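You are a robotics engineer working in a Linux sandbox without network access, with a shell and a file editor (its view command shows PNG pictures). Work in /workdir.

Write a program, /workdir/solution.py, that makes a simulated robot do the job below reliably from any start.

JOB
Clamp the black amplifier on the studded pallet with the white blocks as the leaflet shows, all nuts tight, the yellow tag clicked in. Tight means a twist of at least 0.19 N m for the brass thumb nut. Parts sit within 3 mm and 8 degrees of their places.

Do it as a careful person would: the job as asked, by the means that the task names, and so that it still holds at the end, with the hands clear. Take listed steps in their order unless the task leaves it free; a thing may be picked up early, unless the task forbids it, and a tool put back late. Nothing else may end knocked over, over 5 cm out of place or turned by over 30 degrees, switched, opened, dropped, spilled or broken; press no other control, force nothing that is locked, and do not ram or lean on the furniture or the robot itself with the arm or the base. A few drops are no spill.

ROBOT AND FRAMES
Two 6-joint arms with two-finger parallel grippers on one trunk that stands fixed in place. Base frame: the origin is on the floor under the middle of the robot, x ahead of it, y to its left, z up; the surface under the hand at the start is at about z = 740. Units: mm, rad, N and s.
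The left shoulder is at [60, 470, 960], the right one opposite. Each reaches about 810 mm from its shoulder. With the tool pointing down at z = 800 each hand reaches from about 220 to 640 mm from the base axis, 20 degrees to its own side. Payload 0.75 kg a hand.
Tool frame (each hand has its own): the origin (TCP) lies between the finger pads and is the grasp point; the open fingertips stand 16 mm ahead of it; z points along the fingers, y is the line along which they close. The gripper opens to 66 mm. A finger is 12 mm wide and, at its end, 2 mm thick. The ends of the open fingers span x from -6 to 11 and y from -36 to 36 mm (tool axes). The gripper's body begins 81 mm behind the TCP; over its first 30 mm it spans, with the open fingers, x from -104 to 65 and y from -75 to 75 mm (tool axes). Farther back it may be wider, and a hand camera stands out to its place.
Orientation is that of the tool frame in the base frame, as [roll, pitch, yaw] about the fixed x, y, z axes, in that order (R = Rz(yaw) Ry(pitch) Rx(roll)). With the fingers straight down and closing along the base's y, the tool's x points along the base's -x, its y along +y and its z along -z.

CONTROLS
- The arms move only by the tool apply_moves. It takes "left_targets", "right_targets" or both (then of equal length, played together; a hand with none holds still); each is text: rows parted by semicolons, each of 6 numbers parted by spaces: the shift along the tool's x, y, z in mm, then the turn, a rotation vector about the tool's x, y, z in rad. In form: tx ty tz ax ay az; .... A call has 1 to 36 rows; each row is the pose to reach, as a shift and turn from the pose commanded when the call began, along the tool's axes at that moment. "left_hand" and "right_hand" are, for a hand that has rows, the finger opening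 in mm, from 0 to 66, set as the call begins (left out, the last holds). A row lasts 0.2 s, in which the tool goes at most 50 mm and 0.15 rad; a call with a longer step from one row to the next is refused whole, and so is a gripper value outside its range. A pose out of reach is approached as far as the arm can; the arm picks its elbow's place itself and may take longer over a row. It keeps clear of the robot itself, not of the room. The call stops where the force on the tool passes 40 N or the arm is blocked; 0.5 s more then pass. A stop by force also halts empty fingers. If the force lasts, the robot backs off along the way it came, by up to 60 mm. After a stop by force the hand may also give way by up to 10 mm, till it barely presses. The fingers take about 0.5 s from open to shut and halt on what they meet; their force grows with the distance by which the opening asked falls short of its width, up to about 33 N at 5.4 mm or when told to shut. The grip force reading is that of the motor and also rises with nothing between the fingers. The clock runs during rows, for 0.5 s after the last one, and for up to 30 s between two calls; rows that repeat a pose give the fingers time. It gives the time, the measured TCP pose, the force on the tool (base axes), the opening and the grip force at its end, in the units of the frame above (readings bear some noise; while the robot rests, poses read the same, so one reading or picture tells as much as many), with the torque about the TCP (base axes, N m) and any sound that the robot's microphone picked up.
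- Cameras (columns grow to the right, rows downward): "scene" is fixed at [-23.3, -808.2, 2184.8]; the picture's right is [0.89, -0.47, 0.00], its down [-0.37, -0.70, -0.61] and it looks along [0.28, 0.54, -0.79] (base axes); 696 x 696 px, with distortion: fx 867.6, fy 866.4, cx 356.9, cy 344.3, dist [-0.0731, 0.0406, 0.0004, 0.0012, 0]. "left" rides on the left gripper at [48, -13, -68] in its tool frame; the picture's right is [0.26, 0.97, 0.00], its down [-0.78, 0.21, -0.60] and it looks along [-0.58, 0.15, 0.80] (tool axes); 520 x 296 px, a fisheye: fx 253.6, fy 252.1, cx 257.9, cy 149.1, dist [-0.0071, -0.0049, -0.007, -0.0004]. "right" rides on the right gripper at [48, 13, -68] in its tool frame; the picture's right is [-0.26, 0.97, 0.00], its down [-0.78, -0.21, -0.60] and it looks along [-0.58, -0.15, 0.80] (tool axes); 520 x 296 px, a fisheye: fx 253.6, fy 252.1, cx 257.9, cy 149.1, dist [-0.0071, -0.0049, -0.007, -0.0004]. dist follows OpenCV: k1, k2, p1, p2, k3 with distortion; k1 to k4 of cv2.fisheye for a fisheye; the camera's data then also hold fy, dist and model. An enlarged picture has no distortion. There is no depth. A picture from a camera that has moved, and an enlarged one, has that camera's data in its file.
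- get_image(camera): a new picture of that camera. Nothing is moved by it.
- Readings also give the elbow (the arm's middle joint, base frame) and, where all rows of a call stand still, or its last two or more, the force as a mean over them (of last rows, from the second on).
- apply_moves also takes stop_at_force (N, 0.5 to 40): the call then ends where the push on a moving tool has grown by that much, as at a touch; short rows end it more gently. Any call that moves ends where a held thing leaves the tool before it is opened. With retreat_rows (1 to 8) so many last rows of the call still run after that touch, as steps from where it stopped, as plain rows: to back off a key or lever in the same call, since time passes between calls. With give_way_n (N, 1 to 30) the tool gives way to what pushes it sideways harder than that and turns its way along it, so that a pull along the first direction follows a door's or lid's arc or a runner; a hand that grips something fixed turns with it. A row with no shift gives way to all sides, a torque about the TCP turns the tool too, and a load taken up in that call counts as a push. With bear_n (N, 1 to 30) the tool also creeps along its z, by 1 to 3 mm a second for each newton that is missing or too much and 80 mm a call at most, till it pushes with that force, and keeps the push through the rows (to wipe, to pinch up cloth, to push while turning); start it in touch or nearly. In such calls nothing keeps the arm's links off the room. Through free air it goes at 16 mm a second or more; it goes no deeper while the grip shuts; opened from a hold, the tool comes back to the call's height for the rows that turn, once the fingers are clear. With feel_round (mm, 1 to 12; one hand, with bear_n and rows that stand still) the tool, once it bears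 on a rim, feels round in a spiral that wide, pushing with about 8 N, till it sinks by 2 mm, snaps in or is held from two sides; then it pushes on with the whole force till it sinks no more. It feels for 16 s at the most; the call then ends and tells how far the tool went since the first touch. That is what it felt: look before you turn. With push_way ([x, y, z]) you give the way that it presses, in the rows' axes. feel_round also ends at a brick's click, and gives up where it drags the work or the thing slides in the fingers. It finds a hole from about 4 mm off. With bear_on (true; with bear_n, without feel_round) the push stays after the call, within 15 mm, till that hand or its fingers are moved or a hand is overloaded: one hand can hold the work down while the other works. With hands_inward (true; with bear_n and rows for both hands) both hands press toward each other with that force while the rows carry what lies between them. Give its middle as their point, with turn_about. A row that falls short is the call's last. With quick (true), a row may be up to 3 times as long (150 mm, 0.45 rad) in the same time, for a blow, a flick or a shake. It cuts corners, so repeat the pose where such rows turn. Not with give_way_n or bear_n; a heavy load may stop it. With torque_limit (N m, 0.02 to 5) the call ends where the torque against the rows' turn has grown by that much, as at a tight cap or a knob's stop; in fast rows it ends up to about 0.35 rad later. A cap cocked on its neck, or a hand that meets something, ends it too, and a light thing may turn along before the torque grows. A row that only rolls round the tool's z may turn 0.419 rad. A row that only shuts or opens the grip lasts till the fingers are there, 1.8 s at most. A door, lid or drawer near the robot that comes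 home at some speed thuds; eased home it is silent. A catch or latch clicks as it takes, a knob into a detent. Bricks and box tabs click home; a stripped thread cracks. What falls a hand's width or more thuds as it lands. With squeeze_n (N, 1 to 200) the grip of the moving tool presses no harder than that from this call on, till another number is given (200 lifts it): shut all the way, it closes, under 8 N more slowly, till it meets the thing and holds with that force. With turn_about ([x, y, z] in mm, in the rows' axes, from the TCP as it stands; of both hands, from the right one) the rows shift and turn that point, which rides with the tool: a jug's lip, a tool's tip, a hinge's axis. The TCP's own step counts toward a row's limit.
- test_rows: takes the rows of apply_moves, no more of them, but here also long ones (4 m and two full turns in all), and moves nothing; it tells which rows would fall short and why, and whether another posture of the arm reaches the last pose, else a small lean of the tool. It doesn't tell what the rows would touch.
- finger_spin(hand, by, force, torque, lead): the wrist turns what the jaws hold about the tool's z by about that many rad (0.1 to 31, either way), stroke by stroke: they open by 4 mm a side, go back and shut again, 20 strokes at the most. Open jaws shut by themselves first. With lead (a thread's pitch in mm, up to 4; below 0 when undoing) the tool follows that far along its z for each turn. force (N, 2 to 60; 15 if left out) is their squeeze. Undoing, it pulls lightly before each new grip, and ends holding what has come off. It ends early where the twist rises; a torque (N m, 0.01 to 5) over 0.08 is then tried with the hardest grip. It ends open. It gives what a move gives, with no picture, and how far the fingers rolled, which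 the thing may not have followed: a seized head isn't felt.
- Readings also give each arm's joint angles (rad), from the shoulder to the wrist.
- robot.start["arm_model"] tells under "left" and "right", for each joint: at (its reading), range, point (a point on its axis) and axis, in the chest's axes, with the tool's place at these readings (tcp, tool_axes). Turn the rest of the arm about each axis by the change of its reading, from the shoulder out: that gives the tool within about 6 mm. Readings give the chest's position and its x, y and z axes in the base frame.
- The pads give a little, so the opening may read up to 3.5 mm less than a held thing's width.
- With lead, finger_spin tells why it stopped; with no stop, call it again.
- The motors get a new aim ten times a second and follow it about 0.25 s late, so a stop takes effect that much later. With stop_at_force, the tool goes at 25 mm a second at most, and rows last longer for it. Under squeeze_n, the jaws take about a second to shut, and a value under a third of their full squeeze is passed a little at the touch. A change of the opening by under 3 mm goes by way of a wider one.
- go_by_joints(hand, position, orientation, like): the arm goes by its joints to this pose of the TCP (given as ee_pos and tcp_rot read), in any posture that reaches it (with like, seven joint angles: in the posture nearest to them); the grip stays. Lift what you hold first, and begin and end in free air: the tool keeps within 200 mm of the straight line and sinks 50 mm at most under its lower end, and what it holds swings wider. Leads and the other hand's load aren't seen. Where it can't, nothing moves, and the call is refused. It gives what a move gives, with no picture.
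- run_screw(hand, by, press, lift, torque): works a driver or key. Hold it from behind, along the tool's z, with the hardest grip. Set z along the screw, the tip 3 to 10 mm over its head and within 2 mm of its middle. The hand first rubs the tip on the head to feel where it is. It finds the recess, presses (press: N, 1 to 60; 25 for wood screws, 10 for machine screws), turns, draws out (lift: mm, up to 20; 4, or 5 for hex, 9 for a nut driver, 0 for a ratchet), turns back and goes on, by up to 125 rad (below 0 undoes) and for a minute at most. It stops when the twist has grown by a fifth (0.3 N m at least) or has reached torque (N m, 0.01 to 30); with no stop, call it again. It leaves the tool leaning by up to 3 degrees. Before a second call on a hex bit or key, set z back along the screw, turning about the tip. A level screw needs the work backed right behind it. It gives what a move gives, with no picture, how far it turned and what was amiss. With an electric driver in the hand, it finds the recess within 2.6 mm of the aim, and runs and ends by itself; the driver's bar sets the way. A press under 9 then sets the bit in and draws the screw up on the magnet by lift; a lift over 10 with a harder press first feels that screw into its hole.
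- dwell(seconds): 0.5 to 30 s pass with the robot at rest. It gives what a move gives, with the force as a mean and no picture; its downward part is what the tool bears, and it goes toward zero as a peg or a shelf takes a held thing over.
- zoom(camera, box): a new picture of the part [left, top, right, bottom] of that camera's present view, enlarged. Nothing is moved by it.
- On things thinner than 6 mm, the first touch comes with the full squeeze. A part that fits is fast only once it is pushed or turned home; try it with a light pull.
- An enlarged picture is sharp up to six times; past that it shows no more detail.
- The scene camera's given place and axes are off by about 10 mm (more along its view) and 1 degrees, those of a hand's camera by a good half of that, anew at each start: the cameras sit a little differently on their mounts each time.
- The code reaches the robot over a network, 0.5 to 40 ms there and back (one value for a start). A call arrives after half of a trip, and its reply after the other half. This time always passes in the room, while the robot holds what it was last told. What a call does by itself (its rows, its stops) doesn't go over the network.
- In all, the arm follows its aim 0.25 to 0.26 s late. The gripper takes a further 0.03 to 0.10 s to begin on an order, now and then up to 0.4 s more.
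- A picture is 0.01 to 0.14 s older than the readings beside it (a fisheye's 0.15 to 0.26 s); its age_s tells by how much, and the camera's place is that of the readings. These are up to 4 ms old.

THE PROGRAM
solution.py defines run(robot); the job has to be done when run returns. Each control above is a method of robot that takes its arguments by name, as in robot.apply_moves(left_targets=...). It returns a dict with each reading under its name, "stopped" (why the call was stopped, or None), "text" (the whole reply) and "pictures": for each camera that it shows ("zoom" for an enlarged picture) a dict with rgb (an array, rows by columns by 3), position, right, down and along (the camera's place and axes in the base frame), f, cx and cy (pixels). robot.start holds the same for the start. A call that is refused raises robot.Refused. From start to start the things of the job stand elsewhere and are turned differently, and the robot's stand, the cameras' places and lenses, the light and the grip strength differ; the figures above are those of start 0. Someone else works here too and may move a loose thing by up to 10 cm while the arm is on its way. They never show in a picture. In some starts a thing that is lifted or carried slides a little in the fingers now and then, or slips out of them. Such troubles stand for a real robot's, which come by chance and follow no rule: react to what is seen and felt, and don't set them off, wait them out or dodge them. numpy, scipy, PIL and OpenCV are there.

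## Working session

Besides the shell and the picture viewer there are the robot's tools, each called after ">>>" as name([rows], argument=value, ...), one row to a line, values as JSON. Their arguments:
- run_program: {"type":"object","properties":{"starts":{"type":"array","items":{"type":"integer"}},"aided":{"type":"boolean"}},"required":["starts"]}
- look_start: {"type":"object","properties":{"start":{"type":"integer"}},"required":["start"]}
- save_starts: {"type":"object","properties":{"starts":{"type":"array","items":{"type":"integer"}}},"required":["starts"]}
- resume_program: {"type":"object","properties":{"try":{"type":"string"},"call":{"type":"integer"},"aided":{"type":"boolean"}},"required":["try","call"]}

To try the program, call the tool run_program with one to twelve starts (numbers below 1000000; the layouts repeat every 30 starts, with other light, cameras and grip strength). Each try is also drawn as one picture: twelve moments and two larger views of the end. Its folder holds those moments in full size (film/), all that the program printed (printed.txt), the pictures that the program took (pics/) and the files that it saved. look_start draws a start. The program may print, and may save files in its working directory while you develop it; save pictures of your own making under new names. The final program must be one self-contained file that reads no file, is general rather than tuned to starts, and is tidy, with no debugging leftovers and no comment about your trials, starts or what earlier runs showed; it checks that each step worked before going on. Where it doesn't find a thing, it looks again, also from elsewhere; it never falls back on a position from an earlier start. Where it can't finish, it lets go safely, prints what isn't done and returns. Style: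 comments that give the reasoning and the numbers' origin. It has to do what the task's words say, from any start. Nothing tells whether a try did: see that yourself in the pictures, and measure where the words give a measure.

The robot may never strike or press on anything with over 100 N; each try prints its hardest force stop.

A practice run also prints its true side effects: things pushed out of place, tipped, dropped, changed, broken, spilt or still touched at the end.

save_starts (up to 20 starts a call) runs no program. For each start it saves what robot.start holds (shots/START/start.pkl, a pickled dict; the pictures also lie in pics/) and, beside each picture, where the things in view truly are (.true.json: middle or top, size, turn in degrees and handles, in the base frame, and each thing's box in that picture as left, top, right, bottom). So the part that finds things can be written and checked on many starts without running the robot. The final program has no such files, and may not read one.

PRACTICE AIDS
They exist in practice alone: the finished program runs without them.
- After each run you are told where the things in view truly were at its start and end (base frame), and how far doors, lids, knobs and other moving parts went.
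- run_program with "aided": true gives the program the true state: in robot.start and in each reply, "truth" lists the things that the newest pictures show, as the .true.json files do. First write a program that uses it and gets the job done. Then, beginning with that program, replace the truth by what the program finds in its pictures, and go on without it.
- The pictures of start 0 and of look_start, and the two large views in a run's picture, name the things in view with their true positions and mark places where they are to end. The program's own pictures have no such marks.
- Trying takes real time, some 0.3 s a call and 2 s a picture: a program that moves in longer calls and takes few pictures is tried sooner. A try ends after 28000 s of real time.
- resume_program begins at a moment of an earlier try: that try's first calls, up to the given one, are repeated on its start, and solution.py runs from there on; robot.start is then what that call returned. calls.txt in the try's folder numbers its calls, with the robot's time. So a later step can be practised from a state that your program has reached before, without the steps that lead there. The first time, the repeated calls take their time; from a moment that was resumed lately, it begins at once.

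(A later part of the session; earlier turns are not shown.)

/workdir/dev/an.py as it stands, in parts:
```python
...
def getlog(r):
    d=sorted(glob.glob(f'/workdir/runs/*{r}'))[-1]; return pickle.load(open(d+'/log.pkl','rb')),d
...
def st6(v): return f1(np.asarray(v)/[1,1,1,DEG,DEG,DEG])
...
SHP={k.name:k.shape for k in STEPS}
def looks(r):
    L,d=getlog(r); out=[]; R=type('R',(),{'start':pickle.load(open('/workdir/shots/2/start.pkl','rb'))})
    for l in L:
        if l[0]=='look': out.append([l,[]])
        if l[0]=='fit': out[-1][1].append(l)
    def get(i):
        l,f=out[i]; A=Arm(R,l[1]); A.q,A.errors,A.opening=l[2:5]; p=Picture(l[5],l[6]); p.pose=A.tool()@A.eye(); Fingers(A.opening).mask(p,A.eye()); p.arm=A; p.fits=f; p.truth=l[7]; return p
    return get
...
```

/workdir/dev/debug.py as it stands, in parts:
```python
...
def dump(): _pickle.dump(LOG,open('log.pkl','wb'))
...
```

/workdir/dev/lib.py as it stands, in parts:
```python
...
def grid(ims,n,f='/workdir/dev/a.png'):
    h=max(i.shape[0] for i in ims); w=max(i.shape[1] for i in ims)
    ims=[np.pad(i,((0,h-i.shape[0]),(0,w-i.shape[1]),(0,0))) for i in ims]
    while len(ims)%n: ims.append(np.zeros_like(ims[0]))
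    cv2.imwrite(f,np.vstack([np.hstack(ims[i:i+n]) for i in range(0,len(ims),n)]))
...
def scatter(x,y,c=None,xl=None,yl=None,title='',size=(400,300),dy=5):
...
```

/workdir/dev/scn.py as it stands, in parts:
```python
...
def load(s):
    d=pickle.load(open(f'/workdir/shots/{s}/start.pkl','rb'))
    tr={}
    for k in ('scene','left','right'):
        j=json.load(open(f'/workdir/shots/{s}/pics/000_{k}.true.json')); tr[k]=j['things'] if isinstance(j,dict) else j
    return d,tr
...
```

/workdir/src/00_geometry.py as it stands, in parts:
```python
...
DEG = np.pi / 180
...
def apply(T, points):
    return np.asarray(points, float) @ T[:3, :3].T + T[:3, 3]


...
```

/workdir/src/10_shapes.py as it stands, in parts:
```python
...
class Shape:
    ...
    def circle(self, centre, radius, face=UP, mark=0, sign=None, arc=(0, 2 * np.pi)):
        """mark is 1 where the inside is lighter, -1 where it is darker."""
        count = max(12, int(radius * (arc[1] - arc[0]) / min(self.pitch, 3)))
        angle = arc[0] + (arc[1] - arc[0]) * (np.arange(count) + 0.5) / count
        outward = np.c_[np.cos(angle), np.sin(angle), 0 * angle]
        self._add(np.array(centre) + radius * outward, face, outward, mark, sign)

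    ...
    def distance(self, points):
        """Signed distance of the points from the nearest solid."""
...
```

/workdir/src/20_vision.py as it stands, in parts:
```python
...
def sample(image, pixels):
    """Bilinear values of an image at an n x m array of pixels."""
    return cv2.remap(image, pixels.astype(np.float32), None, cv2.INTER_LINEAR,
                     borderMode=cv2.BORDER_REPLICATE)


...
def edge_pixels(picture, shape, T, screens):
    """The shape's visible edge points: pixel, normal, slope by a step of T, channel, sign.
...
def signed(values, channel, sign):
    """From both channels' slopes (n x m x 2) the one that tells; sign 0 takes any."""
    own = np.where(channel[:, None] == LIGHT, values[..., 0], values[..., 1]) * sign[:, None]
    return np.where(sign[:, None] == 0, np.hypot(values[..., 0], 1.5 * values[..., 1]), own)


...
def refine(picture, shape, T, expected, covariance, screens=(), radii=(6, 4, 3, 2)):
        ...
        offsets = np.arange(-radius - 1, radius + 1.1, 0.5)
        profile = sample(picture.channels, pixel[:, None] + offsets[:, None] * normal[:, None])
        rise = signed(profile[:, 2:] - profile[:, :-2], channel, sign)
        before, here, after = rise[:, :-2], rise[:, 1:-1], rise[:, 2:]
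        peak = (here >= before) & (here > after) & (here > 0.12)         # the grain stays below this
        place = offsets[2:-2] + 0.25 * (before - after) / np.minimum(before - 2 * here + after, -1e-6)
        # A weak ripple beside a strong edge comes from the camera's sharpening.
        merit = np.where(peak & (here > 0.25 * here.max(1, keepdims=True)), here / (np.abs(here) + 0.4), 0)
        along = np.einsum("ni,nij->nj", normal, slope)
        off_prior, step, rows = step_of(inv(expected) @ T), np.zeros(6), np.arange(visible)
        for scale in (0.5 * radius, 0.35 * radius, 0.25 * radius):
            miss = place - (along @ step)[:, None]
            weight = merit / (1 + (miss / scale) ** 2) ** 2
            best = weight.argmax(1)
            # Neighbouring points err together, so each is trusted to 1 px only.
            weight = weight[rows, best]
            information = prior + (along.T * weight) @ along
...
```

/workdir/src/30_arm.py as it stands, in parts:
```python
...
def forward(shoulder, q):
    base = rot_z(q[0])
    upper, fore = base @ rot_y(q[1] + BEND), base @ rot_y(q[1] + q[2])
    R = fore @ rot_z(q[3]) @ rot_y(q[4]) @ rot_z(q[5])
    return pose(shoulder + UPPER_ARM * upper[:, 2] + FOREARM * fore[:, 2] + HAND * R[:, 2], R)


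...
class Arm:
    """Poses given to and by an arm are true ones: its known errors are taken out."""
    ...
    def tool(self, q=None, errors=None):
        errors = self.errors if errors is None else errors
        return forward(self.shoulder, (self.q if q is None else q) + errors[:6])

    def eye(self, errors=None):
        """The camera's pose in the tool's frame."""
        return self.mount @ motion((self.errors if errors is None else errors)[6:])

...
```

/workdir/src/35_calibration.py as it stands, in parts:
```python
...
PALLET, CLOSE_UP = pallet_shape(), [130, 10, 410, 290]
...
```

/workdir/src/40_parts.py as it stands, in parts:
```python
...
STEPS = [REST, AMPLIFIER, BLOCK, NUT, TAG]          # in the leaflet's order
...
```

```bash
cd /workdir/dev; python an2.py start35 0 24;  python an2.py start36 0 13; python an2.py start37 0 14
```

```text
start35 
#0 t=215 c93 p44 
#1 t=246 c108 p46 rest l [310, 301]>[402, 180] ln0  
  !! a blue rest isn't where it was
#2 t=259 c114 p47 rest l [674, 391]>[409, 44] ln15   entry=6.9(-1.0,0.8) pressed=6.1(-0.7,-0.4) {[-6.5, 1.0, -7.8]} felt=-1.6(5.6,-1.4) FIT[0.7, -0.3, -1.5]1d 0.99
#3 t=307 c137 p51 
#4 t=318 c143 p54 rest l [381, 362]>[399, 182] ln0   entry=2.9(-0.9,-0.2) home=-0.9(-0.7,-0.0) FIT[0.2, -0.2, -1.8]1d 0.96
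#5 t=359 c165 p58 amplifier l [501, 400]>[403, 114] ln0   entry=1.8(0.6,-0.5) home=-0.6(0.2,-0.1) FIT[-0.5, 0.4, -1.5]1d 0.89
#6 t=395 c188 p62 block r [586, -140]>[360, 70] ln15   entry=26.3(-0.3,-0.6) home=0.1(-0.2,-0.7) FIT[-0.7, 0.1, 1.2]2d 0.79
#7 t=447 c215 p66 block r [465, -121]>[348, -73] ln0 wait 
#8 t=477 c231 p70 block l [349, -73]>[357, 155] ln8   entry=25.5(0.5,-0.7) home=0.6(0.4,-0.5) FIT[0.1, 0.4, 0.7]2d 0.93
#9 t=524 c256 p74 block r [289, -111]>[348, -73] ln0 wait 
#10 t=562 c274 p78 block l [349, -74]>[448, 73] ln8   entry=25.7(0.7,0.9) home=-0.5(1.5,0.2) FIT[-0.2, 0.9, 1.1]0d 0.92
#11 t=604 c294 p82 block r [523, -129]>[288, -73] ln0 wait 
#12 t=652 c318 p86 block l [289, -73]>[446, 159] ln8   entry=25.5(-0.8,0.2) home=0.2(-0.9,0.0) FIT[-0.4, -0.1, -0.3]0d 0.93
#13 t=699 c345 p90 nut r [406, -245]>[355, 70] ln15   entry=7.6(-1.9,-2.9) pressed=0.1(1.4,1.1) FIT[0.2, -0.2, 0.9]0d 0.72
#14 t=739 c366 p94  s23.1 s22.1 s21.4 s20.5 s19.7 s18.9 s18.1 s17.2!-1.2 W25:0.28 s17.1 s16.6!-2.6 W25:0.37 s16.8 s16.7!-2.4 W21:0.43 s16.6
#15 t=1007 c551 p107 nut l [629, 140]>[449, 79] ln22   entry=3.4(0.5,0.6) home=-0.1(0.3,0.8) FIT[0.9, -1.1, -2.2]0d 0.78
#16 t=1043 c573 p111  s24.3 s24.4 s23.7 s23.0 s22.2 s21.4 s20.5 s19.7 s19.0!-1.1 W25:0.37 s18.3 s18.2!-2.4 W23:0.42 s17.8
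#17 t=1270 c726 p123 nut r [557, -217]>[344, 165] ln30   entry=6.9(-3.4,-1.6) pressed=6.9(-2.6,0.8) {[-2.6, 1.3, -8.9]} felt=-1.2(-0.5,-0.8) FIT[0.0, -0.8, -0.3]0d 0.70
#18 t=1336 c755 p127  s23.3 s22.3 s21.7 s20.6 s19.8 s19.1 s18.3 s17.5!-0.6 W25:0.38 s16.4 s15.9!-2.4 W25:0.34 s17.0
#19 t=1563 c904 p138 nut r [463, -204]>[311, -50] ln0 wait  route(-7)
#20 t=1607 c927 p142 nut l [309, -53]>[444, 176] ln0   entry=1.3(-0.1,0.1) home=-2.1(-0.4,0.3) FIT[-0.4, 0.2, -0.5]0d 0.58
  !! a thumb nut doesn't sit right
#21 t=1649 c952 p146 nut l [444, 175]>[444, 175] ln0  
  !! a thumb nut isn't where it was
#22 t=1653 c954 p147 
  !! no thumb nut is found
#23 t=1692 c974 p158 
  !! no thumb nut is found
#24 t=1734 c994 p168 
  !! no thumb nut is found
start36 
#0 t=220 c94 p45 
#1 t=246 c108 p47 rest l [357, 357]>[388, 20] ln0   entry=6.2(-0.4,0.6) pressed=2.0(-0.3,-0.6) home=-0.8(-0.4,-0.4) FIT[-0.1, 0.7, -1.4]0d 0.90
#2 t=278 c127 p51 rest l [707, 359]>[413, 292] ln22 wait 
#3 t=314 c146 p55 rest l [413, 292]>[377, 155] ln0   entry=2.8(0.0,0.3) home=-1.2(0.5,-0.2) FIT[-0.1, -0.4, -1.6]1d 0.92
#4 t=352 c168 p59 amplifier l [537, 319]>[382, 88] ln0   entry=5.3(-0.3,0.7) home=-0.4(-1.4,0.5) FIT[0.9, 1.0, -1.2]0d 0.79
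#5 t=389 c191 p63 block r [398, -165]>[342, 43] ln8   entry=39.0(2.0,-0.0) pressed=39.0(2.0,-0.0) felt=39.0(2.0,-0.0)
  !! the white block doesn't go into its place
#6 t=456 c223 p69 
  !! there is no room to put the white block down
#7 t=472 c228 p70 
#8 t=487 c238 p72 block l [300, 79]>[424, 131] ln0   entry=32.5(-0.8,1.8) pressed=32.5(-0.4,1.6) {[0.1, 1.6, -19.9]} felt=12.7(-0.6,0.1) home=10.8(-1.3,-0.4) {[-0.7, 0.6, -10.7]} felt home=1.4(-0.5,-0.3) FIT[0.3, -0.4, -0.4]0d 0.95
#9 t=548 c261 p76 block r [476, -218]>[342, 41] ln0   entry=30.8(-1.5,0.8) pressed=30.2(-0.5,0.9) {[-2.6, -0.6, -31.8]} felt=-1.7(2.3,1.7) FIT[0.5, -0.4, -0.2]0d 0.82
#10 t=610 c290 p80 block r [444, -272]>[369, -112] ln15 wait 
#11 t=651 c311 p84 block l [368, -113]>[334, 126] ln22   entry=24.9(-0.7,1.0) home=0.8(-0.2,1.2) FIT[0.7, 0.2, 0.7]1d 0.95
#12 t=698 c337 p88 
  !! no way is found to move a white block
#13 t=738 c356 p99 
  !! no way is found to move a white block
start37 
#0 t=219 c96 p47 
#1 t=247 c110 p49 nut r [405, -182]>[317, -200] ln0  
#2 t=293 c132 p53 
#3 t=314 c144 p55 rest l [347, 187]>[379, 55] ln0   entry=2.0(-1.2,-0.1) home=-0.6(-1.1,-0.2) FIT[0.3, -0.3, -1.9]1d 0.93
#4 t=353 c167 p59 rest l [354, 277]>[387, -82] ln15   entry=2.7(1.0,-0.1) home=2.2(0.5,0.8) pressed home=-1.0(1.5,-1.2) FIT[-0.0, -0.3, -1.4]1d 0.96
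#5 t=394 c191 p63 amplifier l [497, 248]>[382, -14] ln0   FORGET white block entry=4.0(-0.1,-0.7) home=1.1(-0.2,1.3) FIT[1.1, 0.1, -1.5]0d 0.72
#6 t=434 c214 p67 block r [335, -325]>[429, -54] ln0   entry=25.1(-0.2,-0.4) home=-0.4(-0.1,-0.9) FIT[0.2, -0.5, -0.1]0d 0.92
#7 t=483 c240 p71 block r [470, -261]>[341, -58] ln8   entry=25.8(0.3,0.5) home=5.9(9.2,-10.1) {[-0.3, 0.1, 1.6]}{): the arm was blocked (hand on the robot's body); t} felt home=7.1(9.4,-10.1) pressed home=3.3(10.3,-9.1) entry=26.5(0.6,-0.1) home=18.1(-12.8,-5.8) {[0.0, 0.5, -3.0]} felt home=15.8(-13.2,-7.4) pressed home=14.4(-13.1,-7.4) entry=27.8(0.2,-1.1) home=15.3(-11.6,-1.7) {[-0.3, -0.4, 0.2]} felt home=15.3(-11.3,-1.2) pressed home=8.8(-11.8,-1.6)
  !! the white block doesn't go into its place
#8 t=607 c290 p77 
#9 t=622 c301 p79 block l [303, -16]>[339, 26] ln8  
  !! a white block isn't where it was
#10 t=647 c310 p80 block r [617, -193]>[300, -18] ln15 wait 
#11 t=698 c335 p84 block l [298, -16]>[427, 30] ln4  
#12 t=718 c340 p85 block l [297, -27]>[427, 30] ln0   entry=25.1(0.1,-0.4) home=1.2(-0.2,4.0) FIT[1.8, -2.7, 3.3]1d 0.57
  !! a white block doesn't sit right
#13 t=756 c366 p89 block l [427, 34]>[337, 27] ln8  
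  !! a white block isn't where it was
#14 t=772 c373 p90 
```

```bash
cd /workdir/runs; for s in 32 33 34 35 36 37; do stat -c '%y' 021_start$s/log.pkl 021_start$s/film.png | cut -c12-19 | tr '\n' ' '; echo; done; ls 021_start34; sed -n '367,392p' 021_start34/calls.txt | cut -c1-150; free -g | head -2; du -sh .
```

```text
22:42:23 00:00:00 
22:33:49 00:00:00 
23:07:47 00:00:00 
22:46:00 00:00:00 
22:20:03 00:00:00 
22:20:34 00:00:00 
calls.txt
film
film.png
log.pkl
pics
printed.txt
solution.py
367 761.9 s get_image
368 769.3 s apply_moves
369 769.4 s get_image
370 771.4 s apply_moves
371 772.5 s apply_moves
372 774.4 s apply_moves
373 778.0 s apply_moves
374 778.9 s apply_moves
375 780.4 s apply_moves
376 783.7 s apply_moves
377 783.7 s get_image
378 785.0 s apply_moves
379 786.1 s apply_moves
380 788.2 s apply_moves
381 793.8 s apply_moves
382 794.7 s apply_moves
383 796.2 s apply_moves
384 799.6 s apply_moves
385 799.6 s get_image
386 800.9 s apply_moves
387 802.0 s apply_moves
388 803.9 s apply_moves
389 807.8 s apply_moves
390 808.7 s apply_moves
391 810.3 s apply_moves
392 813.6 s apply_moves
               total        used        free      shared  buff/cache   available
Mem:               3           0           3           0           0           3
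1.6G	.
```

```bash
cd /workdir/dev; cat > t33.py <<'E'
from an import *
ims=[]
for r in ('start32','start33','start34','start35'):
    L,d=getlog(r); X=[];Y=[];C=[];Z=[]; n=0; x0=0; pas=[]
    for l in L:
        if l[0]=='wrench': pas.append(l[1:])
        elif l[0]=='stroke' and pas:
            p=np.array(pas); pas=[]; n+=1
            if n<=7: X+=list(x0+p[:,2]-p[0,2]); Y+=list(p[:,0]); Z+=list(p[:,1]*15); C+=[n]*len(p); x0=X[-1]+0.05
    ims.append(scatter(X+X,Y+Z,C+[0]*len(C),yl=(-0.05,0.5),dy=0.1,size=(700,300),title=r))
grid(ims,2)
E
python t33.py
```

```text
(no output)
```

View /workdir/dev/a.png

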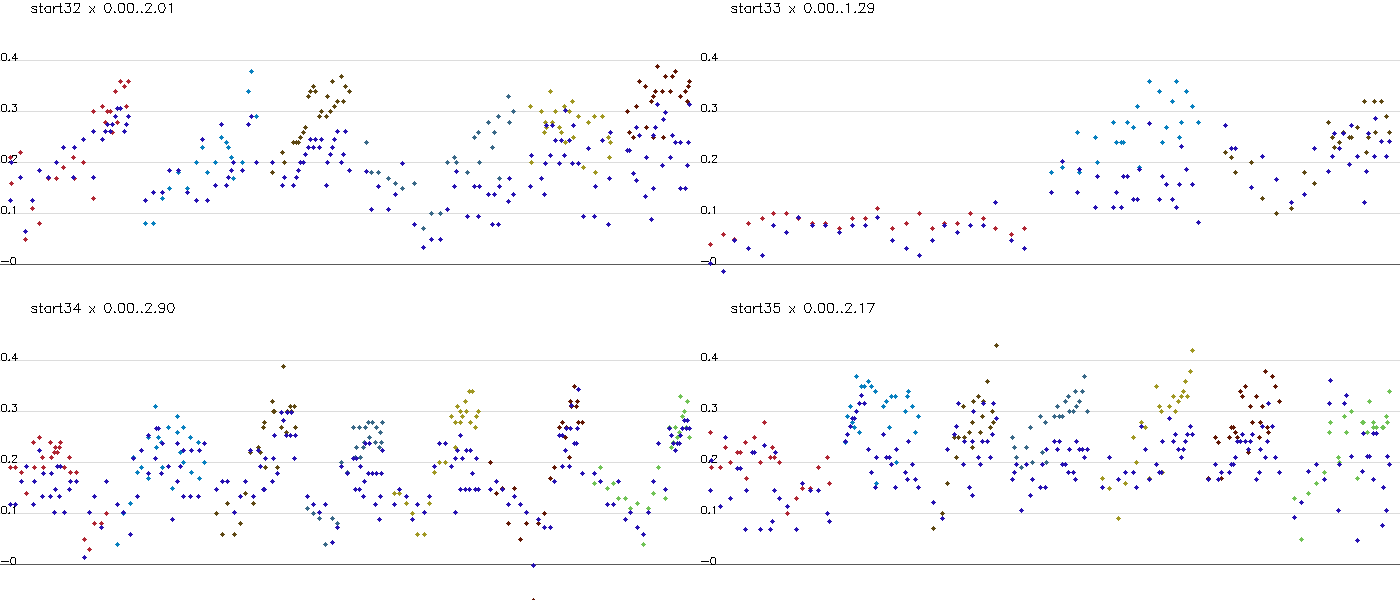

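```bash
cd /workdir/dev; cat > t34.py <<'E'
from an import *
def show(r,frm,to):
    L,d=getlog(r); step=-1; pas=[]; prev=None; info=''
    for l in L:
        if l[0]=='step': step+=1; prev=None
        if not frm<=step<=to: continue
        if l[0]=='look' and l[7]:
            T=forward(np.array([60,470*(1 if l[1]=='left' else -1),960]),l[2]+l[3][:6])
            nuts=[t for t in l[7] if 'nut' in t['name']]; pal=[t for t in l[7] if 'pallet' in t['name']]
            n=min(nuts,key=lambda t:norm(np.array(t['middle'][:2])-T[:2,3]))
            if prev is None: print(n)
            else: print(info,'| nut turn',(prev['turn']-n['turn']+20)%360-20 if 'turn' in n else '',n['middle'],pal[0]['middle'][:2],pal[0].get('turn'))
            prev=n
        if l[0]=='wrench': pas.append(l[1:])
        if l[0]=='stroke':
            info=f"h{l[1]:.1f} wrist {(l[4]+2.6)/DEG:.0f} M{l[3]} w{l[5]}"+(f" max{max(p[0] for p in pas)}" if pas else ''); pas=[]
show(sys.argv[1],int(sys.argv[2]),int(sys.argv[3]))
E
python t34.py start34 11 12 2>&1 | cut -c1-400
```

```text
Traceback (most recent call last):
  File "/workdir/dev/t34.py", line 17, in <module>
    show(sys.argv[1],int(sys.argv[2]),int(sys.argv[3]))
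    ~~~~^^^^^^^^^^^^^^^^^^^^^^^^^^^^^^^^^^^^^^^^^^^^^^^
  File "/workdir/dev/t34.py", line 10, in show
    n=min(nuts,key=lambda t:norm(np.array(t['middle'][:2])-T[:2,3]))
  File "/workdir/dev/t34.py", line 10, in <lambda>
    n=min(nuts,key=lambda t:norm(np.array(t['middle'][:2])-T[:2,3]))
                                          ~^^^^^^^^^^
KeyError: 'middle'
```

```bash
cd /workdir/dev; python - <<'E'
from an import *
L,d=getlog('start34')
l=[l for l in L if l[0]=='look'][100]
for t in l[7]:
    if 'nut' in t['name'] or 'pallet' in t['name']: print(t)
E
```

```text
{'name': 'studded pallet', 'centre': [424.0, -109.0, 762.0], 'size': [294.0, 274.0, 44.0], 'yaw': -1.0, 'tilt': 0, 'foot_top_z': [740.0, 784.0]}
{'name': 'brass thumb nut', 'centre': [545.0, -363.0, 754.0], 'size': [25.0, 25.0, 29.0], 'yaw': 15.0, 'tilt': 0, 'foot_top_z': [740.0, 769.0]}
{'name': 'brass thumb nut', 'centre': [461.0, -60.0, 784.0], 'size': [25.0, 25.0, 29.0], 'yaw': -118.0, 'tilt': 0, 'foot_top_z': [770.0, 799.0]}
{'name': 'brass thumb nut', 'centre': [618.0, -238.0, 754.0], 'size': [25.0, 25.0, 29.0], 'yaw': 129.0, 'tilt': 0, 'foot_top_z': [740.0, 769.0]}
{'name': 'brass thumb nut', 'centre': [427.0, -424.0, 754.0], 'size': [25.0, 25.0, 29.0], 'yaw': 24.0, 'tilt': 0, 'foot_top_z': [740.0, 769.0]}
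```

```bash
cd /workdir/dev; sed -i "s/'middle'/'centre'/g; s/'turn'/'yaw'/g; s/if prev is None: print(n)/if prev is None: pass/" t34.py; python t34.py start34 11 12 2>&1 | cut -c1-200 | head -26; echo; python t34.py start35 14 18 | grep -v 'wrist 29'; echo; python t34.py start32 9 9
```

```text
h23.6 wrist 298 M0.05 w24.4 | nut turn 299.0 [463.0, -58.0, 790.0] [427.0, -106.0] -1.0
h22.6 wrist 298 M0.06 w24.5 | nut turn 300.0 [463.0, -58.0, 789.0] [427.0, -106.0] -1.0
h21.7 wrist 297 M0.08 w24.3 | nut turn 297.0 [461.0, -59.0, 788.0] [425.0, -108.0] -1.0
h20.8 wrist 298 M0.09 w23.8 | nut turn 286.0 [461.0, -59.0, 787.0] [425.0, -108.0] -1.0
h20.1 wrist 298 M0.07 w23.8 | nut turn 300.0 [461.0, -59.0, 786.0] [425.0, -108.0] -1.0
h19.3 wrist 298 M0.07 w23.7 | nut turn 298.0 [461.0, -60.0, 785.0] [424.0, -109.0] -1.0
h18.4 wrist 297 M0.07 w23.8 | nut turn 301.0 [461.0, -60.0, 785.0] [424.0, -109.0] -1.0
h17.4 wrist 85 M-0.1 w24.0 | nut turn 88.0 [461.0, -60.0, 784.0] [424.0, -109.0] -1.0
h17.2 wrist 22 M0.1 w22.7 max0.25 | nut turn 8.0 [459.0, -61.0, 784.0] [423.0, -109.0] -1.0
h17.0 wrist 9 M-0.07 w24.0 | nut turn 0.0 [459.0, -61.0, 784.0] [423.0, -109.0] -1.0
h17.1 wrist 20 M0.2 w24.0 max0.31 | nut turn 4.0 [459.0, -62.0, 784.0] [422.0, -110.0] -2.0
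h17.1 wrist 13 M-0.09 w24.4 | nut turn 0.0 [459.0, -62.0, 784.0] [422.0, -110.0] -2.0
h17.2 wrist 18 M0.27 w23.6 max0.39 | nut turn 4.0 [459.0, -62.0, 784.0] [422.0, -110.0] -2.0
h17.0 wrist 150 M-0.02 w0.1 | nut turn -2.0 [451.0, -49.0, 784.0] [416.0, -98.0] 0.0
h17.0 wrist 39 M-0.09 w23.7 | nut turn 0.0 [423.0, -38.0, 784.0] [393.0, -90.0] 6.0
h17.1 wrist 17 M0.28 w23.9 max0.28 | nut turn 3.0 [423.0, -39.0, 784.0] [392.0, -91.0] 6.0
h17.0 wrist 19 M-0.06 w24.3 | nut turn 0.0 [423.0, -39.0, 784.0] [392.0, -91.0] 6.0
h17.2 wrist 19 M0.3 w23.6 max0.34 | nut turn 3.0 [423.0, -39.0, 784.0] [392.0, -91.0] 6.0
h17.2 wrist 49 M-0.03 w24.1 | nut turn 0.0 [422.0, -39.0, 784.0] [392.0, -91.0] 6.0
h17.1 wrist 21 M0.28 w23.6 max0.35 | nut turn 2.0 [422.0, -39.0, 784.0] [391.0, -92.0] 6.0
h16.9 wrist 19 M-0.12 w24.0 | nut turn 0.0 [422.0, -39.0, 784.0] [392.0, -92.0] 6.0
h17.1 wrist 21 M0.25 w23.5 max0.33 | nut turn 1.0 [422.0, -40.0, 784.0] [391.0, -92.0] 5.0
h17.2 wrist 22 M-0.07 w23.7 | nut turn 0.0 [422.0, -40.0, 784.0] [391.0, -92.0] 5.0
h17.0 wrist 23 M0.28 w23.6 max0.31 | nut turn 1.0 [422.0, -41.0, 784.0] [391.0, -93.0] 5.0
h17.1 wrist 21 M-0.02 w23.9 | nut turn 0.0 [422.0, -41.0, 784.0] [391.0, -93.0] 5.0
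h17.1 wrist 24 M0.3 w23.5 max0.31 | nut turn 0.0 [422.0, -41.0, 784.0] [391.0, -93.0] 5.0

h17.2 wrist 81 M-0.12 w23.8 | nut turn 83.0 [351.0, 77.0, 784.0] [399.0, 114.0] -88.0
h17.1 wrist 20 M0.16 w23.2 max0.28 | nut turn 6.0 [351.0, 77.0, 784.0] [399.0, 114.0] -88.0
h16.6 wrist 3 M-0.15 w24.6 | nut turn 0.0 [351.0, 77.0, 784.0] [399.0, 114.0] -88.0
h16.8 wrist 11 M0.29 w24.1 max0.37 | nut turn 8.0 [350.0, 78.0, 784.0] [398.0, 115.0] -89.0
h16.7 wrist 9 M-0.12 w23.6 | nut turn 0.0 [349.0, 80.0, 784.0] [398.0, 116.0] -89.0
h16.6 wrist 10 M0.43 w23.5 max0.43 | nut turn 0.0 [626.0, 147.0, 754.0] [398.0, 116.0] -89.0
h16.6 wrist 10 M0.43 w23.5 max0.43 | nut turn 14.0 [448.0, 84.0, 812.0] [398.0, 116.0] -89.0
h16.6 wrist 10 M0.43 w23.5 max0.43 | nut turn 0.0 [447.0, 82.0, 790.0] [398.0, 116.0] -89.0
h19.0 wrist 87 M-0.08 w23.8 | nut turn 87.0 [442.0, 86.0, 784.0] [393.0, 121.0] -89.0
h18.3 wrist 12 M0.3 w23.8 max0.37 | nut turn 12.0 [443.0, 86.0, 784.0] [393.0, 121.0] -89.0
h18.2 wrist 13 M-0.05 w24.3 | nut turn 0.0 [443.0, 86.0, 784.0] [393.0, 120.0] -89.0
h17.8 wrist 15 M0.42 w23.5 max0.42 | nut turn 0.0 [558.0, -210.0, 754.0] [393.0, 121.0] -89.0
h17.8 wrist 15 M0.42 w23.5 max0.42 | nut turn 270.0 [345.0, 168.0, 809.0] [393.0, 121.0] -89.0
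h17.8 wrist 15 M0.42 w23.5 max0.42 | nut turn -6.0 [343.0, 168.0, 790.0] [393.0, 120.0] -89.0
h17.5 wrist 113 M-0.2 w22.1 | nut turn 86.0 [343.0, 182.0, 784.0] [391.0, 132.0] -92.0
h16.4 wrist 11 M0.32 w23.0 max0.38 | nut turn 12.0 [343.0, 184.0, 784.0] [390.0, 133.0] -92.0
h15.9 wrist 13 M-0.17 w24.3 | nut turn 0.0 [343.0, 184.0, 784.0] [390.0, 133.0] -92.0

h25.1 wrist 297 M0.11 w23.7 | nut turn 298.0 [445.0, -43.0, 790.0] [396.0, -7.0] -90.0
h24.5 wrist 298 M0.08 w24.0 | nut turn 298.0 [445.0, -43.0, 789.0] [396.0, -7.0] -90.0
h23.7 wrist 298 M0.06 w23.9 | nut turn 297.0 [445.0, -44.0, 788.0] [396.0, -8.0] -91.0
h23.4 wrist 297 M0.09 w24.3 | nut turn 298.0 [444.0, -45.0, 787.0] [396.0, -9.0] -91.0
h22.9 wrist 297 M0.08 w24.4 | nut turn 296.0 [444.0, -46.0, 786.0] [395.0, -10.0] -91.0
h22.3 wrist 298 M0.08 w24.3 | nut turn 296.0 [443.0, -47.0, 786.0] [395.0, -10.0] -91.0
h21.5 wrist 297 M0.1 w23.7 | nut turn 287.0 [443.0, -48.0, 785.0] [394.0, -11.0] -92.0
h20.8 wrist 170 M-0.2 w22.6 | nut turn 164.0 [444.0, -46.0, 784.0] [396.0, -10.0] -91.0
h20.1 wrist 21 M0.36 w23.3 max0.36 | nut turn 6.0 [444.0, -46.0, 784.0] [396.0, -10.0] -91.0
h20.1 wrist 55 M-0.02 w5.3 | nut turn 1.0 [442.0, -48.0, 784.0] [394.0, -11.0] -92.0
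```

```bash
cd /workdir/dev; cat > pl.py <<'E'
from an import *
def plays(r,st,a=0,b=999):
    L,d=getlog(r); step=-1; n=0
    for l in L:
        if l[0]=='step': step+=1; n=0
        if step!=st: continue
        if l[0]=='play':
            n+=1
            if a<=n<=b:
                s=l[1]; R=l[5]; t=[x for x in R['text'].split('\n') if not x.startswith(('left_','right_','chest','clock')) and 'joints allow' not in x]
                print(n,'t',R['clock'],'q',l[3],'e',((l[2]-l[3])*1e3).round().astype(int),R[s+'_ee_pos'],'F',R[s+'_wrist_force'],'w',R[s+'_gripper_width'],'j3',R[s+'_joint angles'][2],' '.join(t)[:200])
        elif l[0]=='lower' and a<=n<=b: print('   ',l[2],round(l[3],1),st6(l[4]))
if __name__=='__main__': plays(sys.argv[1],*[int(x) for x in sys.argv[2:]])
E
python pl.py start37 7 13 22; python pl.py start36 5 12 24
```

```text
13 t 522.3 q [ 1.32  0.64  1.82 -1.37  0.99  2.27] e [-5 -6 -2 -6  2  5] [331.4, -66.5, 825.5] F [-0.6, 1.3, 1.4] w 41.2 j3 0.0 
14 t 523.4 q [ 1.32  0.64  1.83 -1.37  0.99  2.28] e [-6 -8 -5 -6  4 -1] [331.8, -68.6, 822.8] F [-0.7, -0.3, 1.0] w 41.2 j3 0.0 
15 t 524.5 q [ 1.32  0.65  1.83 -1.37  0.99  2.28] e [ -7 -10 -15  -4   3  -9] [332.0, -68.5, 822.9] F [-0.3, -2.9, 1.6] w 41.2 j3 0.0 
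16 t 525.7 q [ 1.32  0.65  1.83 -1.37  0.99  2.27] e [ -7 -32 -16  -4   1  -7] [332.2, -68.6, 823.1] F [-1.1, -0.4, -3.2] w 41.2 j3 0.0 
17 t 526.8 q [ 1.32  0.64  1.82 -1.37  0.99  2.27] e [ -6 -32 -15  -4   1  -7] [332.7, -67.9, 824.0] F [0.4, -0.7, -2.6] w 41.2 j3 0.0 
18 t 528.7 q [ 1.32  0.67  1.82 -1.38  0.99  2.3 ] e [  5  -6 -15  -9   2   7] [332.1, -68.4, 814.8] F [-0.5, -2.9, 1.9] w 41.2 j3 0.0 
    entry 25.8 [0.3, 0.5, -25.8, -0.2, -0.3, 0.2]
19 t 531.3 q [ 1.34  0.73  1.8  -1.43  0.98  2.37] e [-20   7  -8 -10  -2   6] [323.9, -57.0, 795.2] F [-2.0, -5.5, 5.5] w 41.2 j3 0.0 the right wrist leant on something, up to 17 N
    home 5.9 [9.2, -10.1, -5.9, -1.2, 0.1, -1.0]
20 t 538.8 q [ 1.34  0.71  1.84 -1.51  0.95  2.47] e [-15  24 -52  72  31 -92] [323.9, -56.1, 797.0] F [-0.4, -2.2, 0.5] w 41.2 j3 0.0 right hand out of reach, approached as far as the arm can: row 3 (row 3: the arm would meet the robot's body; short by 0.0 mm and 0.0 rad) the right tool went since the first touch: [-0.3, 0.1, 1.6] t
    felt home 7.1 [9.4, -10.1, -7.1, -4.3, 0.3, -2.4]
21 t 539.5 q [ 1.33  0.71  1.84 -1.49  0.92  2.47] e [  6  -2   4  11 -25   2] [323.0, -57.2, 792.4] F [0.4, -1.8, 2.3] w 41.2 j3 0.0 right hand out of reach, approached as far as the arm can: row 1 (row 1: the arm would meet the robot's body; short by 5.0 mm and 0.017 rad) the right wrist leant on something, up to 14 N hardest pres
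    pressed home 3.3 [10.3, -9.1, -3.3, -4.9, -1.4, -1.7]
22 t 542.0 q [ 1.34  0.62  1.87 -1.41  0.93  2.36] e [ -4 -49 -15  10  12 -16] [319.3, -61.5, 821.2] F [1.9, 4.2, -3.7] w 41.2 j3 0.0 the right wrist leant on something, up to 15 N hardest press of base, trunk or arm so far: 40 N stops so far: 1
12 t 430.9 q [ 1.46  0.92  1.39 -1.49  1.17  2.18] e [  3 -37  -1 -10   4   9] [303.1, 50.3, 829.2] F [1.0, 5.8, -3.6] w 41.1 j3 0.0 
13 t 432.6 q [ 1.46  0.92  1.4  -1.5   1.16  2.2 ] e [ -6   3  -9 -17   5  15] [304.0, 50.3, 825.5] F [-0.5, 0.5, 1.0] w 41.1 j3 0.0 
14 t 433.3 q [ 1.46  0.92  1.4  -1.5   1.16  2.2 ] e [ -8  15 -20 -29   9  23] [304.0, 50.2, 825.3] F [0.0, 1.0, 0.7] w 41.1 j3 0.0 right hand out of reach, approached as far as the arm can: row 1 (row 1: the arm would meet the robot's body; short by 3.0 mm and 0.017 rad)
15 t 434.0 q [ 1.46  0.93  1.4  -1.5   1.16  2.2 ] e [ -6   1 -20 -17   6  13] [303.9, 49.9, 824.8] F [-1.7, 0.3, 1.3] w 41.1 j3 0.0 right hand out of reach, approached as far as the arm can: row 1 (row 1: the arm would meet the robot's body; short by 9.0 mm and 0.017 rad)
16 t 434.7 q [ 1.46  0.93  1.4  -1.5   1.16  2.2 ] e [ -6   1 -21 -17   6  13] [304.0, 49.9, 824.8] F [-0.4, 0.6, 1.2] w 41.1 j3 0.0 right hand out of reach, approached as far as the arm can: row 1 (row 1: the arm would meet the robot's body; short by 9.0 mm and 0.017 rad)
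17 t 435.4 q [ 1.46  0.93  1.4  -1.5   1.16  2.2 ] e [ -6   1 -21 -15   6  13] [304.0, 49.9, 824.8] F [-0.3, 0.3, 0.9] w 41.1 j3 0.0 right hand out of reach, approached as far as the arm can: row 1 (row 1: the arm would meet the robot's body; short by 9.0 mm and 0.017 rad) the right wrist leant on something, up to 5 N
18 t 436.1 q [ 1.46  0.93  1.4  -1.5   1.16  2.2 ] e [ -6  25 -31 -22   5  29] [304.0, 50.0, 824.8] F [0.6, -0.6, 1.1] w 41.1 j3 0.0 right hand out of reach, approached as far as the arm can: row 1 (row 1: the arm would meet the robot's body; short by 6.0 mm and 0.0 rad) the right wrist leant on something, up to 5 N
    entry 39.0 [2.0, -0.0, -39.0, -0.2, -0.7, 0.0]
19 t 436.9 q [ 1.46  0.93  1.4  -1.5   1.16  2.2 ] e [  0  -4   5  50 -45   0] [304.0, 50.0, 824.9] F [-0.2, 0.1, 1.4] w 41.1 j3 0.0 right hand out of reach, approached as far as the arm can: row 1 (row 1: the arm would meet the robot's body; short by 28.0 mm and 0.07 rad) the right wrist leant on something, up to 5 N
    pressed 39.0 [2.0, -0.0, -39.0, -0.2, -0.7, 0.0]
20 t 449.4 q [ 1.46  0.93  1.4  -1.5   1.16  2.2 ] e [  0 -24  -9   0   0   0] [304.0, 50.1, 824.9] F [-0.1, -1.2, 0.9] w 41.1 j3 0.0 right hand out of reach, approached as far as the arm can: row 1, 2, 3 (row 1: the arm would meet the robot's body; short by 0.0 mm and 0.0 rad) the right wrist leant on something, up to 5 N
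    felt 39.0 [2.0, -0.0, -39.0, -0.2, -0.7, 0.0]
21 t 450.5 q [ 1.46  0.92  1.41 -1.5   1.16  2.2 ] e [  0 -43 -10   3   2 -12] [303.9, 47.5, 824.7] F [0.9, 4.5, -3.2] w 41.1 j3 0.0 the right wrist leant on something, up to 5 N
22 t 452.7 q [ 1.45  0.92  1.4  -1.5   1.16  2.2 ] e [ -4 -23 -18  -5   8   4] [304.4, 49.5, 828.9] F [-1.2, -2.4, -1.3] w 41.1 j3 0.0 
23 t 454.2 q [ 1.46  0.94  1.38 -1.54  1.22  2.22] e [   7   62  -37 -119  104   85] [306.9, 51.2, 834.8] F [-0.1, -5.8, 3.4] w 41.1 j3 0.0 right hand out of reach, approached as far as the arm can: row 3 (row 3: the arm would meet the robot's body; short by 1.0 mm and 0.052 rad) the right wrist leant on something, up to 5 N
24 t 455.2 q [ 1.46  0.94  1.38 -1.54  1.22  2.22] e [   3   63  -34 -127  106   97] [306.9, 51.3, 834.8] F [-0.9, -5.0, 3.2] w 41.1 j3 0.0 right hand out of reach, approached as far as the arm can: row 1 (row 1: the arm would meet the robot's body; short by 6.0 mm and 0.035 rad) the right wrist leant on something, up to 4 N
```

```bash
cd /workdir/dev; python an.py start36 5 7 | cut -c1-500 | head -12;  python an.py pic start36 63 64 65 66
```

```text
cal [428.2, 68.9, 751.7] 83 22

#5 t=389 call 191 parts 12 white block right [397.6, -164.9]->[342.1, 42.7] lean 8 last  [63] blo0.00 blo0.00 blo0.94 blo0.69 blo0.91 [64] blo0.00 blo0.00 blo0.95 blo0.95 blo0.88 [65] blo0.53 blo0.57 blo0.41 blo0.57 blo0.60 blo0.36 blo0.63 blo0.62 blo0.57 blo0.69 pal0.89 [66] blo0.77 pal0.69 {right hand out of reach, approached as far as the arm can: row 1 (row 1: the arm would meet the robot's body; short by 3.0 mm and 0.017 rad)} {right hand out of reach, approached as far as the arm can: row 
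     entry h=39.0 [2.0, -0.0, -39.0, -0.2, -0.7, 0.0] {right hand out of reach, approached as far as the arm can: row 1 (row 1: the arm would meet the robot's body; short by 28.0 mm and 0.07 rad) | the right wrist leant on something, up to 5 N}
     pressed h=39.0 [2.0, -0.0, -39.0, -0.2, -0.7, 0.0] {right hand out of reach, approached as far as the arm can: row 1, 2, 3 (row 1: the arm would meet the robot's body; short by 0.0 mm and 0.0 rad) | the right wrist leant on something, up to 5 N}
     felt h=39.0 [2.0, -0.0, -39.0, -0.2, -0.7, 0.0] {the right wrist leant on something, up to 5 N} [67] blo0.79 pal0.76 {right hand out of reach, approached as far as the arm can: row 3 (row 3: the arm would meet the robot's body; short by 1.0 mm and 0.052 rad) | the right wrist leant on something, up to 5 N} [68] blo0.73 pal0.77 {right hand out of reach, approached as far as the arm can: row 1 (row 1: the arm would meet the robot's body; short by 6.0 mm and 0.035 rad) | the right wrist leant 
  !! the white block doesn't go into its place
#6 t=456 call 223 parts 11  {the right wrist leant on something, up to 5 N} [69] blo0.58 blo0.56 blo0.65 blo0.53 blo0.60 blo0.57 blo0.55 blo0.44 blo0.82 blo0.28
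  !! there is no room to put the white block down
#7 t=472 call 228 parts 11  [70] blo0.89 [71] blo0.92
```

View /workdir/dev/a.png

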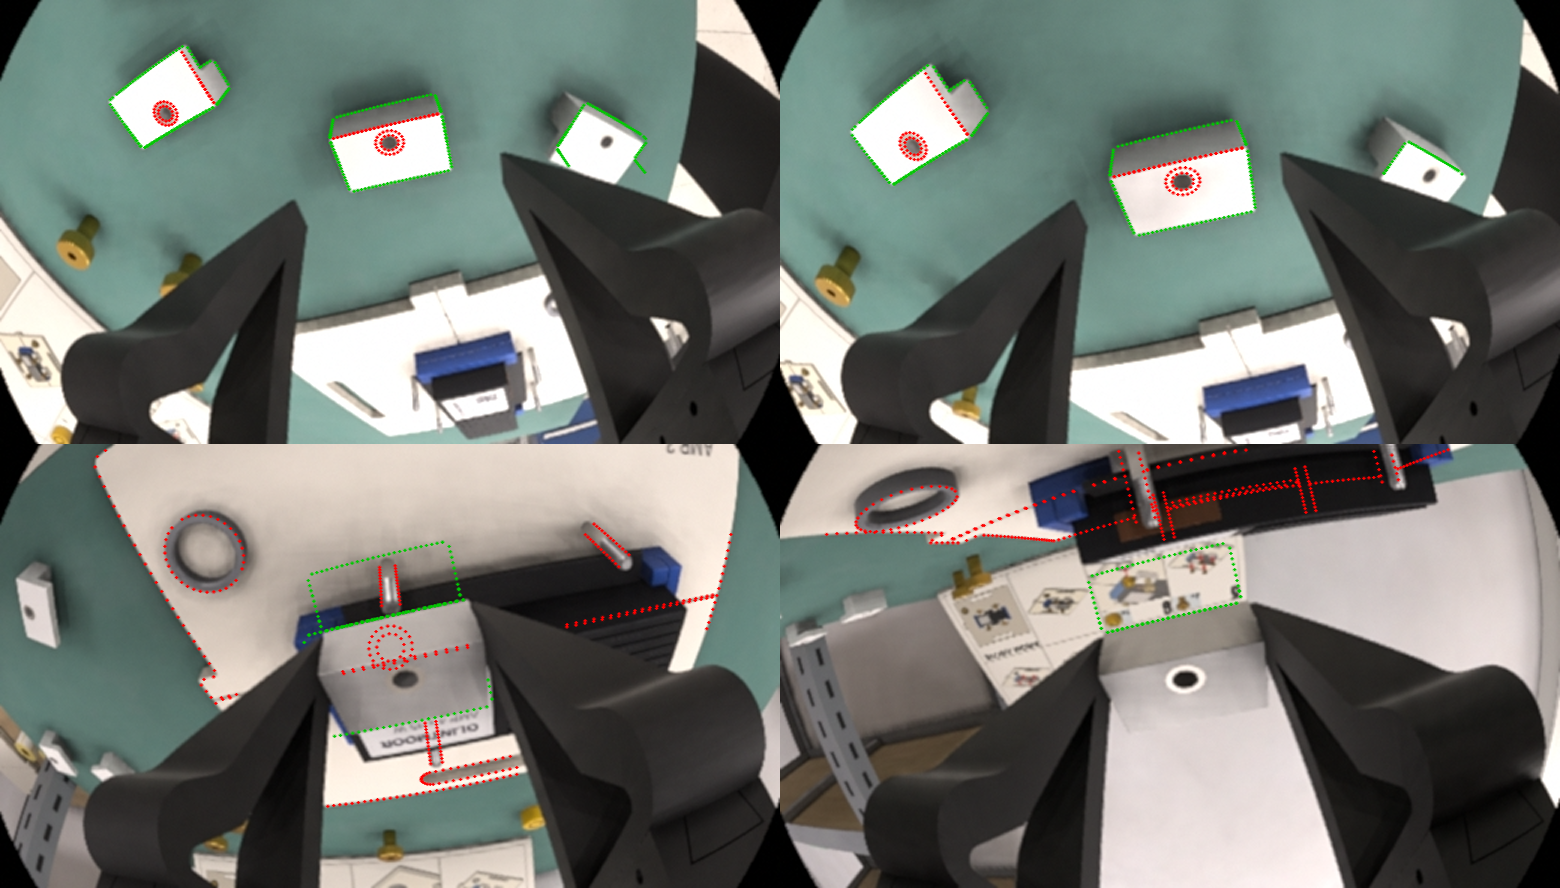

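```bash
cd /workdir/dev; cat > mk.py <<'E'
# build a test set of (picture, kind, expected, fitted) from logs
from an import *
def cases(r):
    L,d=getlog(r); g=looks(r); nl=-1; out=[]; seen=set(); ctx=None
    for i,l in enumerate(L):
        if l[0]=='step': snap=l[3]
        if l[0]=='look': nl+=1; cur=l; seen=set()
        if l[0]=='fit' and l[1] and cur[5].get('model')=='fisheye':
            k=[k for k in STEPS if k.name==l[1][0]][0]
            A=Arm(type('R',(),{'start':START}),cur[1]); A.q,A.errors=cur[2:4]
            h=A.eye()@l[5]; held=cur[4]<k.widths.max()+1 and norm(apply(h,k.middle)-(3,0,12))<22 and min(abs(cur[4]-w+1) for w in set(k.widths))<2.6
            W=A.tool()@h; onp=PALLET.distance(apply(inv(snap['pallet']),(*W[:2,3],745)))<0 if 'snap' in dir() else False
            tag='held' if held else 'pallet' if onp else 'table'
            key=(k.name,tag,*(l[5][:3,3]//30))
            if key not in seen and (tag!='held' or (k.name,'held') not in seen):
                seen|={key,(k.name,tag)}; out.append(dict(run=r,look=nl,kind=k.name,tag=tag,expected=l[5],T=l[2],share=l[3]/max(l[4],1),visible=l[4],snap=snap if 'snap' in dir() else None))
    return out
START=pickle.load(open('/workdir/shots/2/start.pkl','rb'))
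def matches(p,shape,T,screens=()):
    px,n,slope,ch,sg=edge_pixels(p,shape,T,screens)
    tol=np.maximum(1,0.4*norm(np.einsum('ni,nij->nj',n,slope)[:,:3],axis=1))
    offs=np.arange(-3,3.1,.5); prof=sample(p.channels,px[:,None]+offs[:,None]*n[:,None]); rise=signed(prof[:,2:]-prof[:,:-2],ch,sg)
    b,h,a=rise[:,:-2],rise[:,1:-1],rise[:,2:]; pk=(h>=b)&(h>a)&(h>.12)&(h>.25*h.max(1,keepdims=True))
    return px,(pk&(abs(offs[2:-2])<=tol[:,None]+.25)).any(1)
def crop(p,shape,T,label,size=260,screens=()):
    px,ok=matches(p,shape,T,screens)
    if not len(px): return np.zeros((size,size,3),np.uint8)
    c=(px.min(0)+px.max(0))/2; half=np.ptp(px,axis=0).max()*.6+4; s=size/2/half
    M=np.array([[s,0,size/2-s*c[0]],[0,s,size/2-s*c[1]]]); im=cv2.warpAffine(p.rgb[:,:,::-1].copy(),M,(size,size),flags=cv2.INTER_CUBIC)
    for q,o in zip(px,ok): cv2.circle(im,tuple(np.int32((M@np.r_[q,1])*16)),16,(0,200,0) if o else (0,0,255),-1,cv2.LINE_AA,4)
    cv2.putText(im,label,(2,12),0,.45,(255,255,0)); return im
if __name__=='__main__':
    C=[]
    for r in sys.argv[1:]: C+=cases(r)
    pickle.dump(C,open('cases.pkl','wb'))
    import collections
    for k,v in sorted(collections.Counter((c['kind'],c['tag']) for c in C).items()):
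        s=[c['share'] for c in C if (c['kind'],c['tag'])==k]; print(k,v,np.percentile(s,[0,10,25,50,90]))
E
python mk.py 021_start32 021_start33 021_start34 021_start35 021_start36 021_start37
cat > t35.py <<'E'
from mk import *
C=pickle.load(open('cases.pkl','rb')); G={}
sel=sorted([c for c in C if sys.argv[1] in c['kind'] and c['tag']==sys.argv[2]],key=lambda c:c['share'])
sel=sel[:int(len(sel)*float(sys.argv[3]))]; sel=[sel[i] for i in np.unique(np.linspace(0,len(sel)-1,18).astype(int))]
ims=[]
for c in sel:
    G.setdefault(c['run'],None); G[c['run']]=G[c['run']] or looks(c['run']); p=G[c['run']](c['look'])
    ims.append(crop(p,SHP[c['kind']],c['T'],f"{c['run'][-2:]}/{c['look']} {c['share']:.2f}",230))
grid(ims,6)
E
python t35.py block held 0.7
```

```text
('amplifier', 'held') 10 [0.72 0.75 0.8  0.85 0.87]
('amplifier', 'pallet') 6 [0.72 0.73 0.75 0.8  0.85]
('amplifier', 'table') 40 [0.   0.78 0.83 0.89 0.98]
('blue rest', 'held') 13 [0.79 0.81 0.84 0.86 0.89]
('blue rest', 'pallet') 26 [0.34 0.88 0.91 0.93 0.97]
('blue rest', 'table') 34 [0.   0.91 0.95 0.97 1.  ]
('thumb nut', 'held') 36 [0.29 0.52 0.6  0.7  0.82]
('thumb nut', 'pallet') 211 [0.   0.47 0.69 0.73 0.82]
('thumb nut', 'table') 103 [0.   0.   0.65 0.77 0.87]
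('white block', 'held') 45 [0.53 0.64 0.73 0.87 0.96]
('white block', 'pallet') 46 [0.3  0.49 0.67 0.9  0.95]
('white block', 'table') 101 [0.   0.69 0.87 0.94 0.99]
('yellow tag', 'table') 4 [0.  0.  0.  0.5 1. ]
```

View /workdir/dev/a.png

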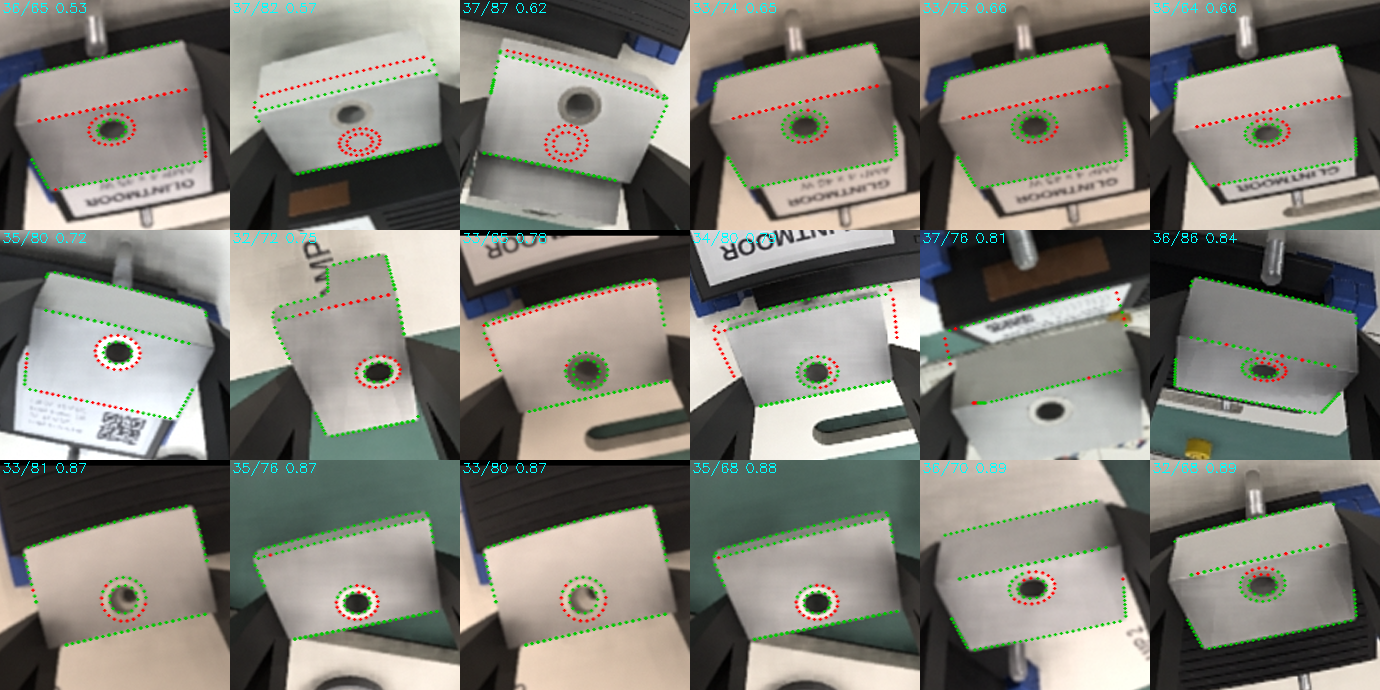

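```bash
cd /workdir/dev; python t35.py nut held 0.9; cp a.png b.png; python t35.py nut pallet 0.6; python -c "
import cv2,numpy as np
a,b=cv2.imread('a.png'),cv2.imread('b.png'); cv2.imwrite('a.png',np.vstack([b[:460],a[230:]]))"
```

```text
(no output)
```

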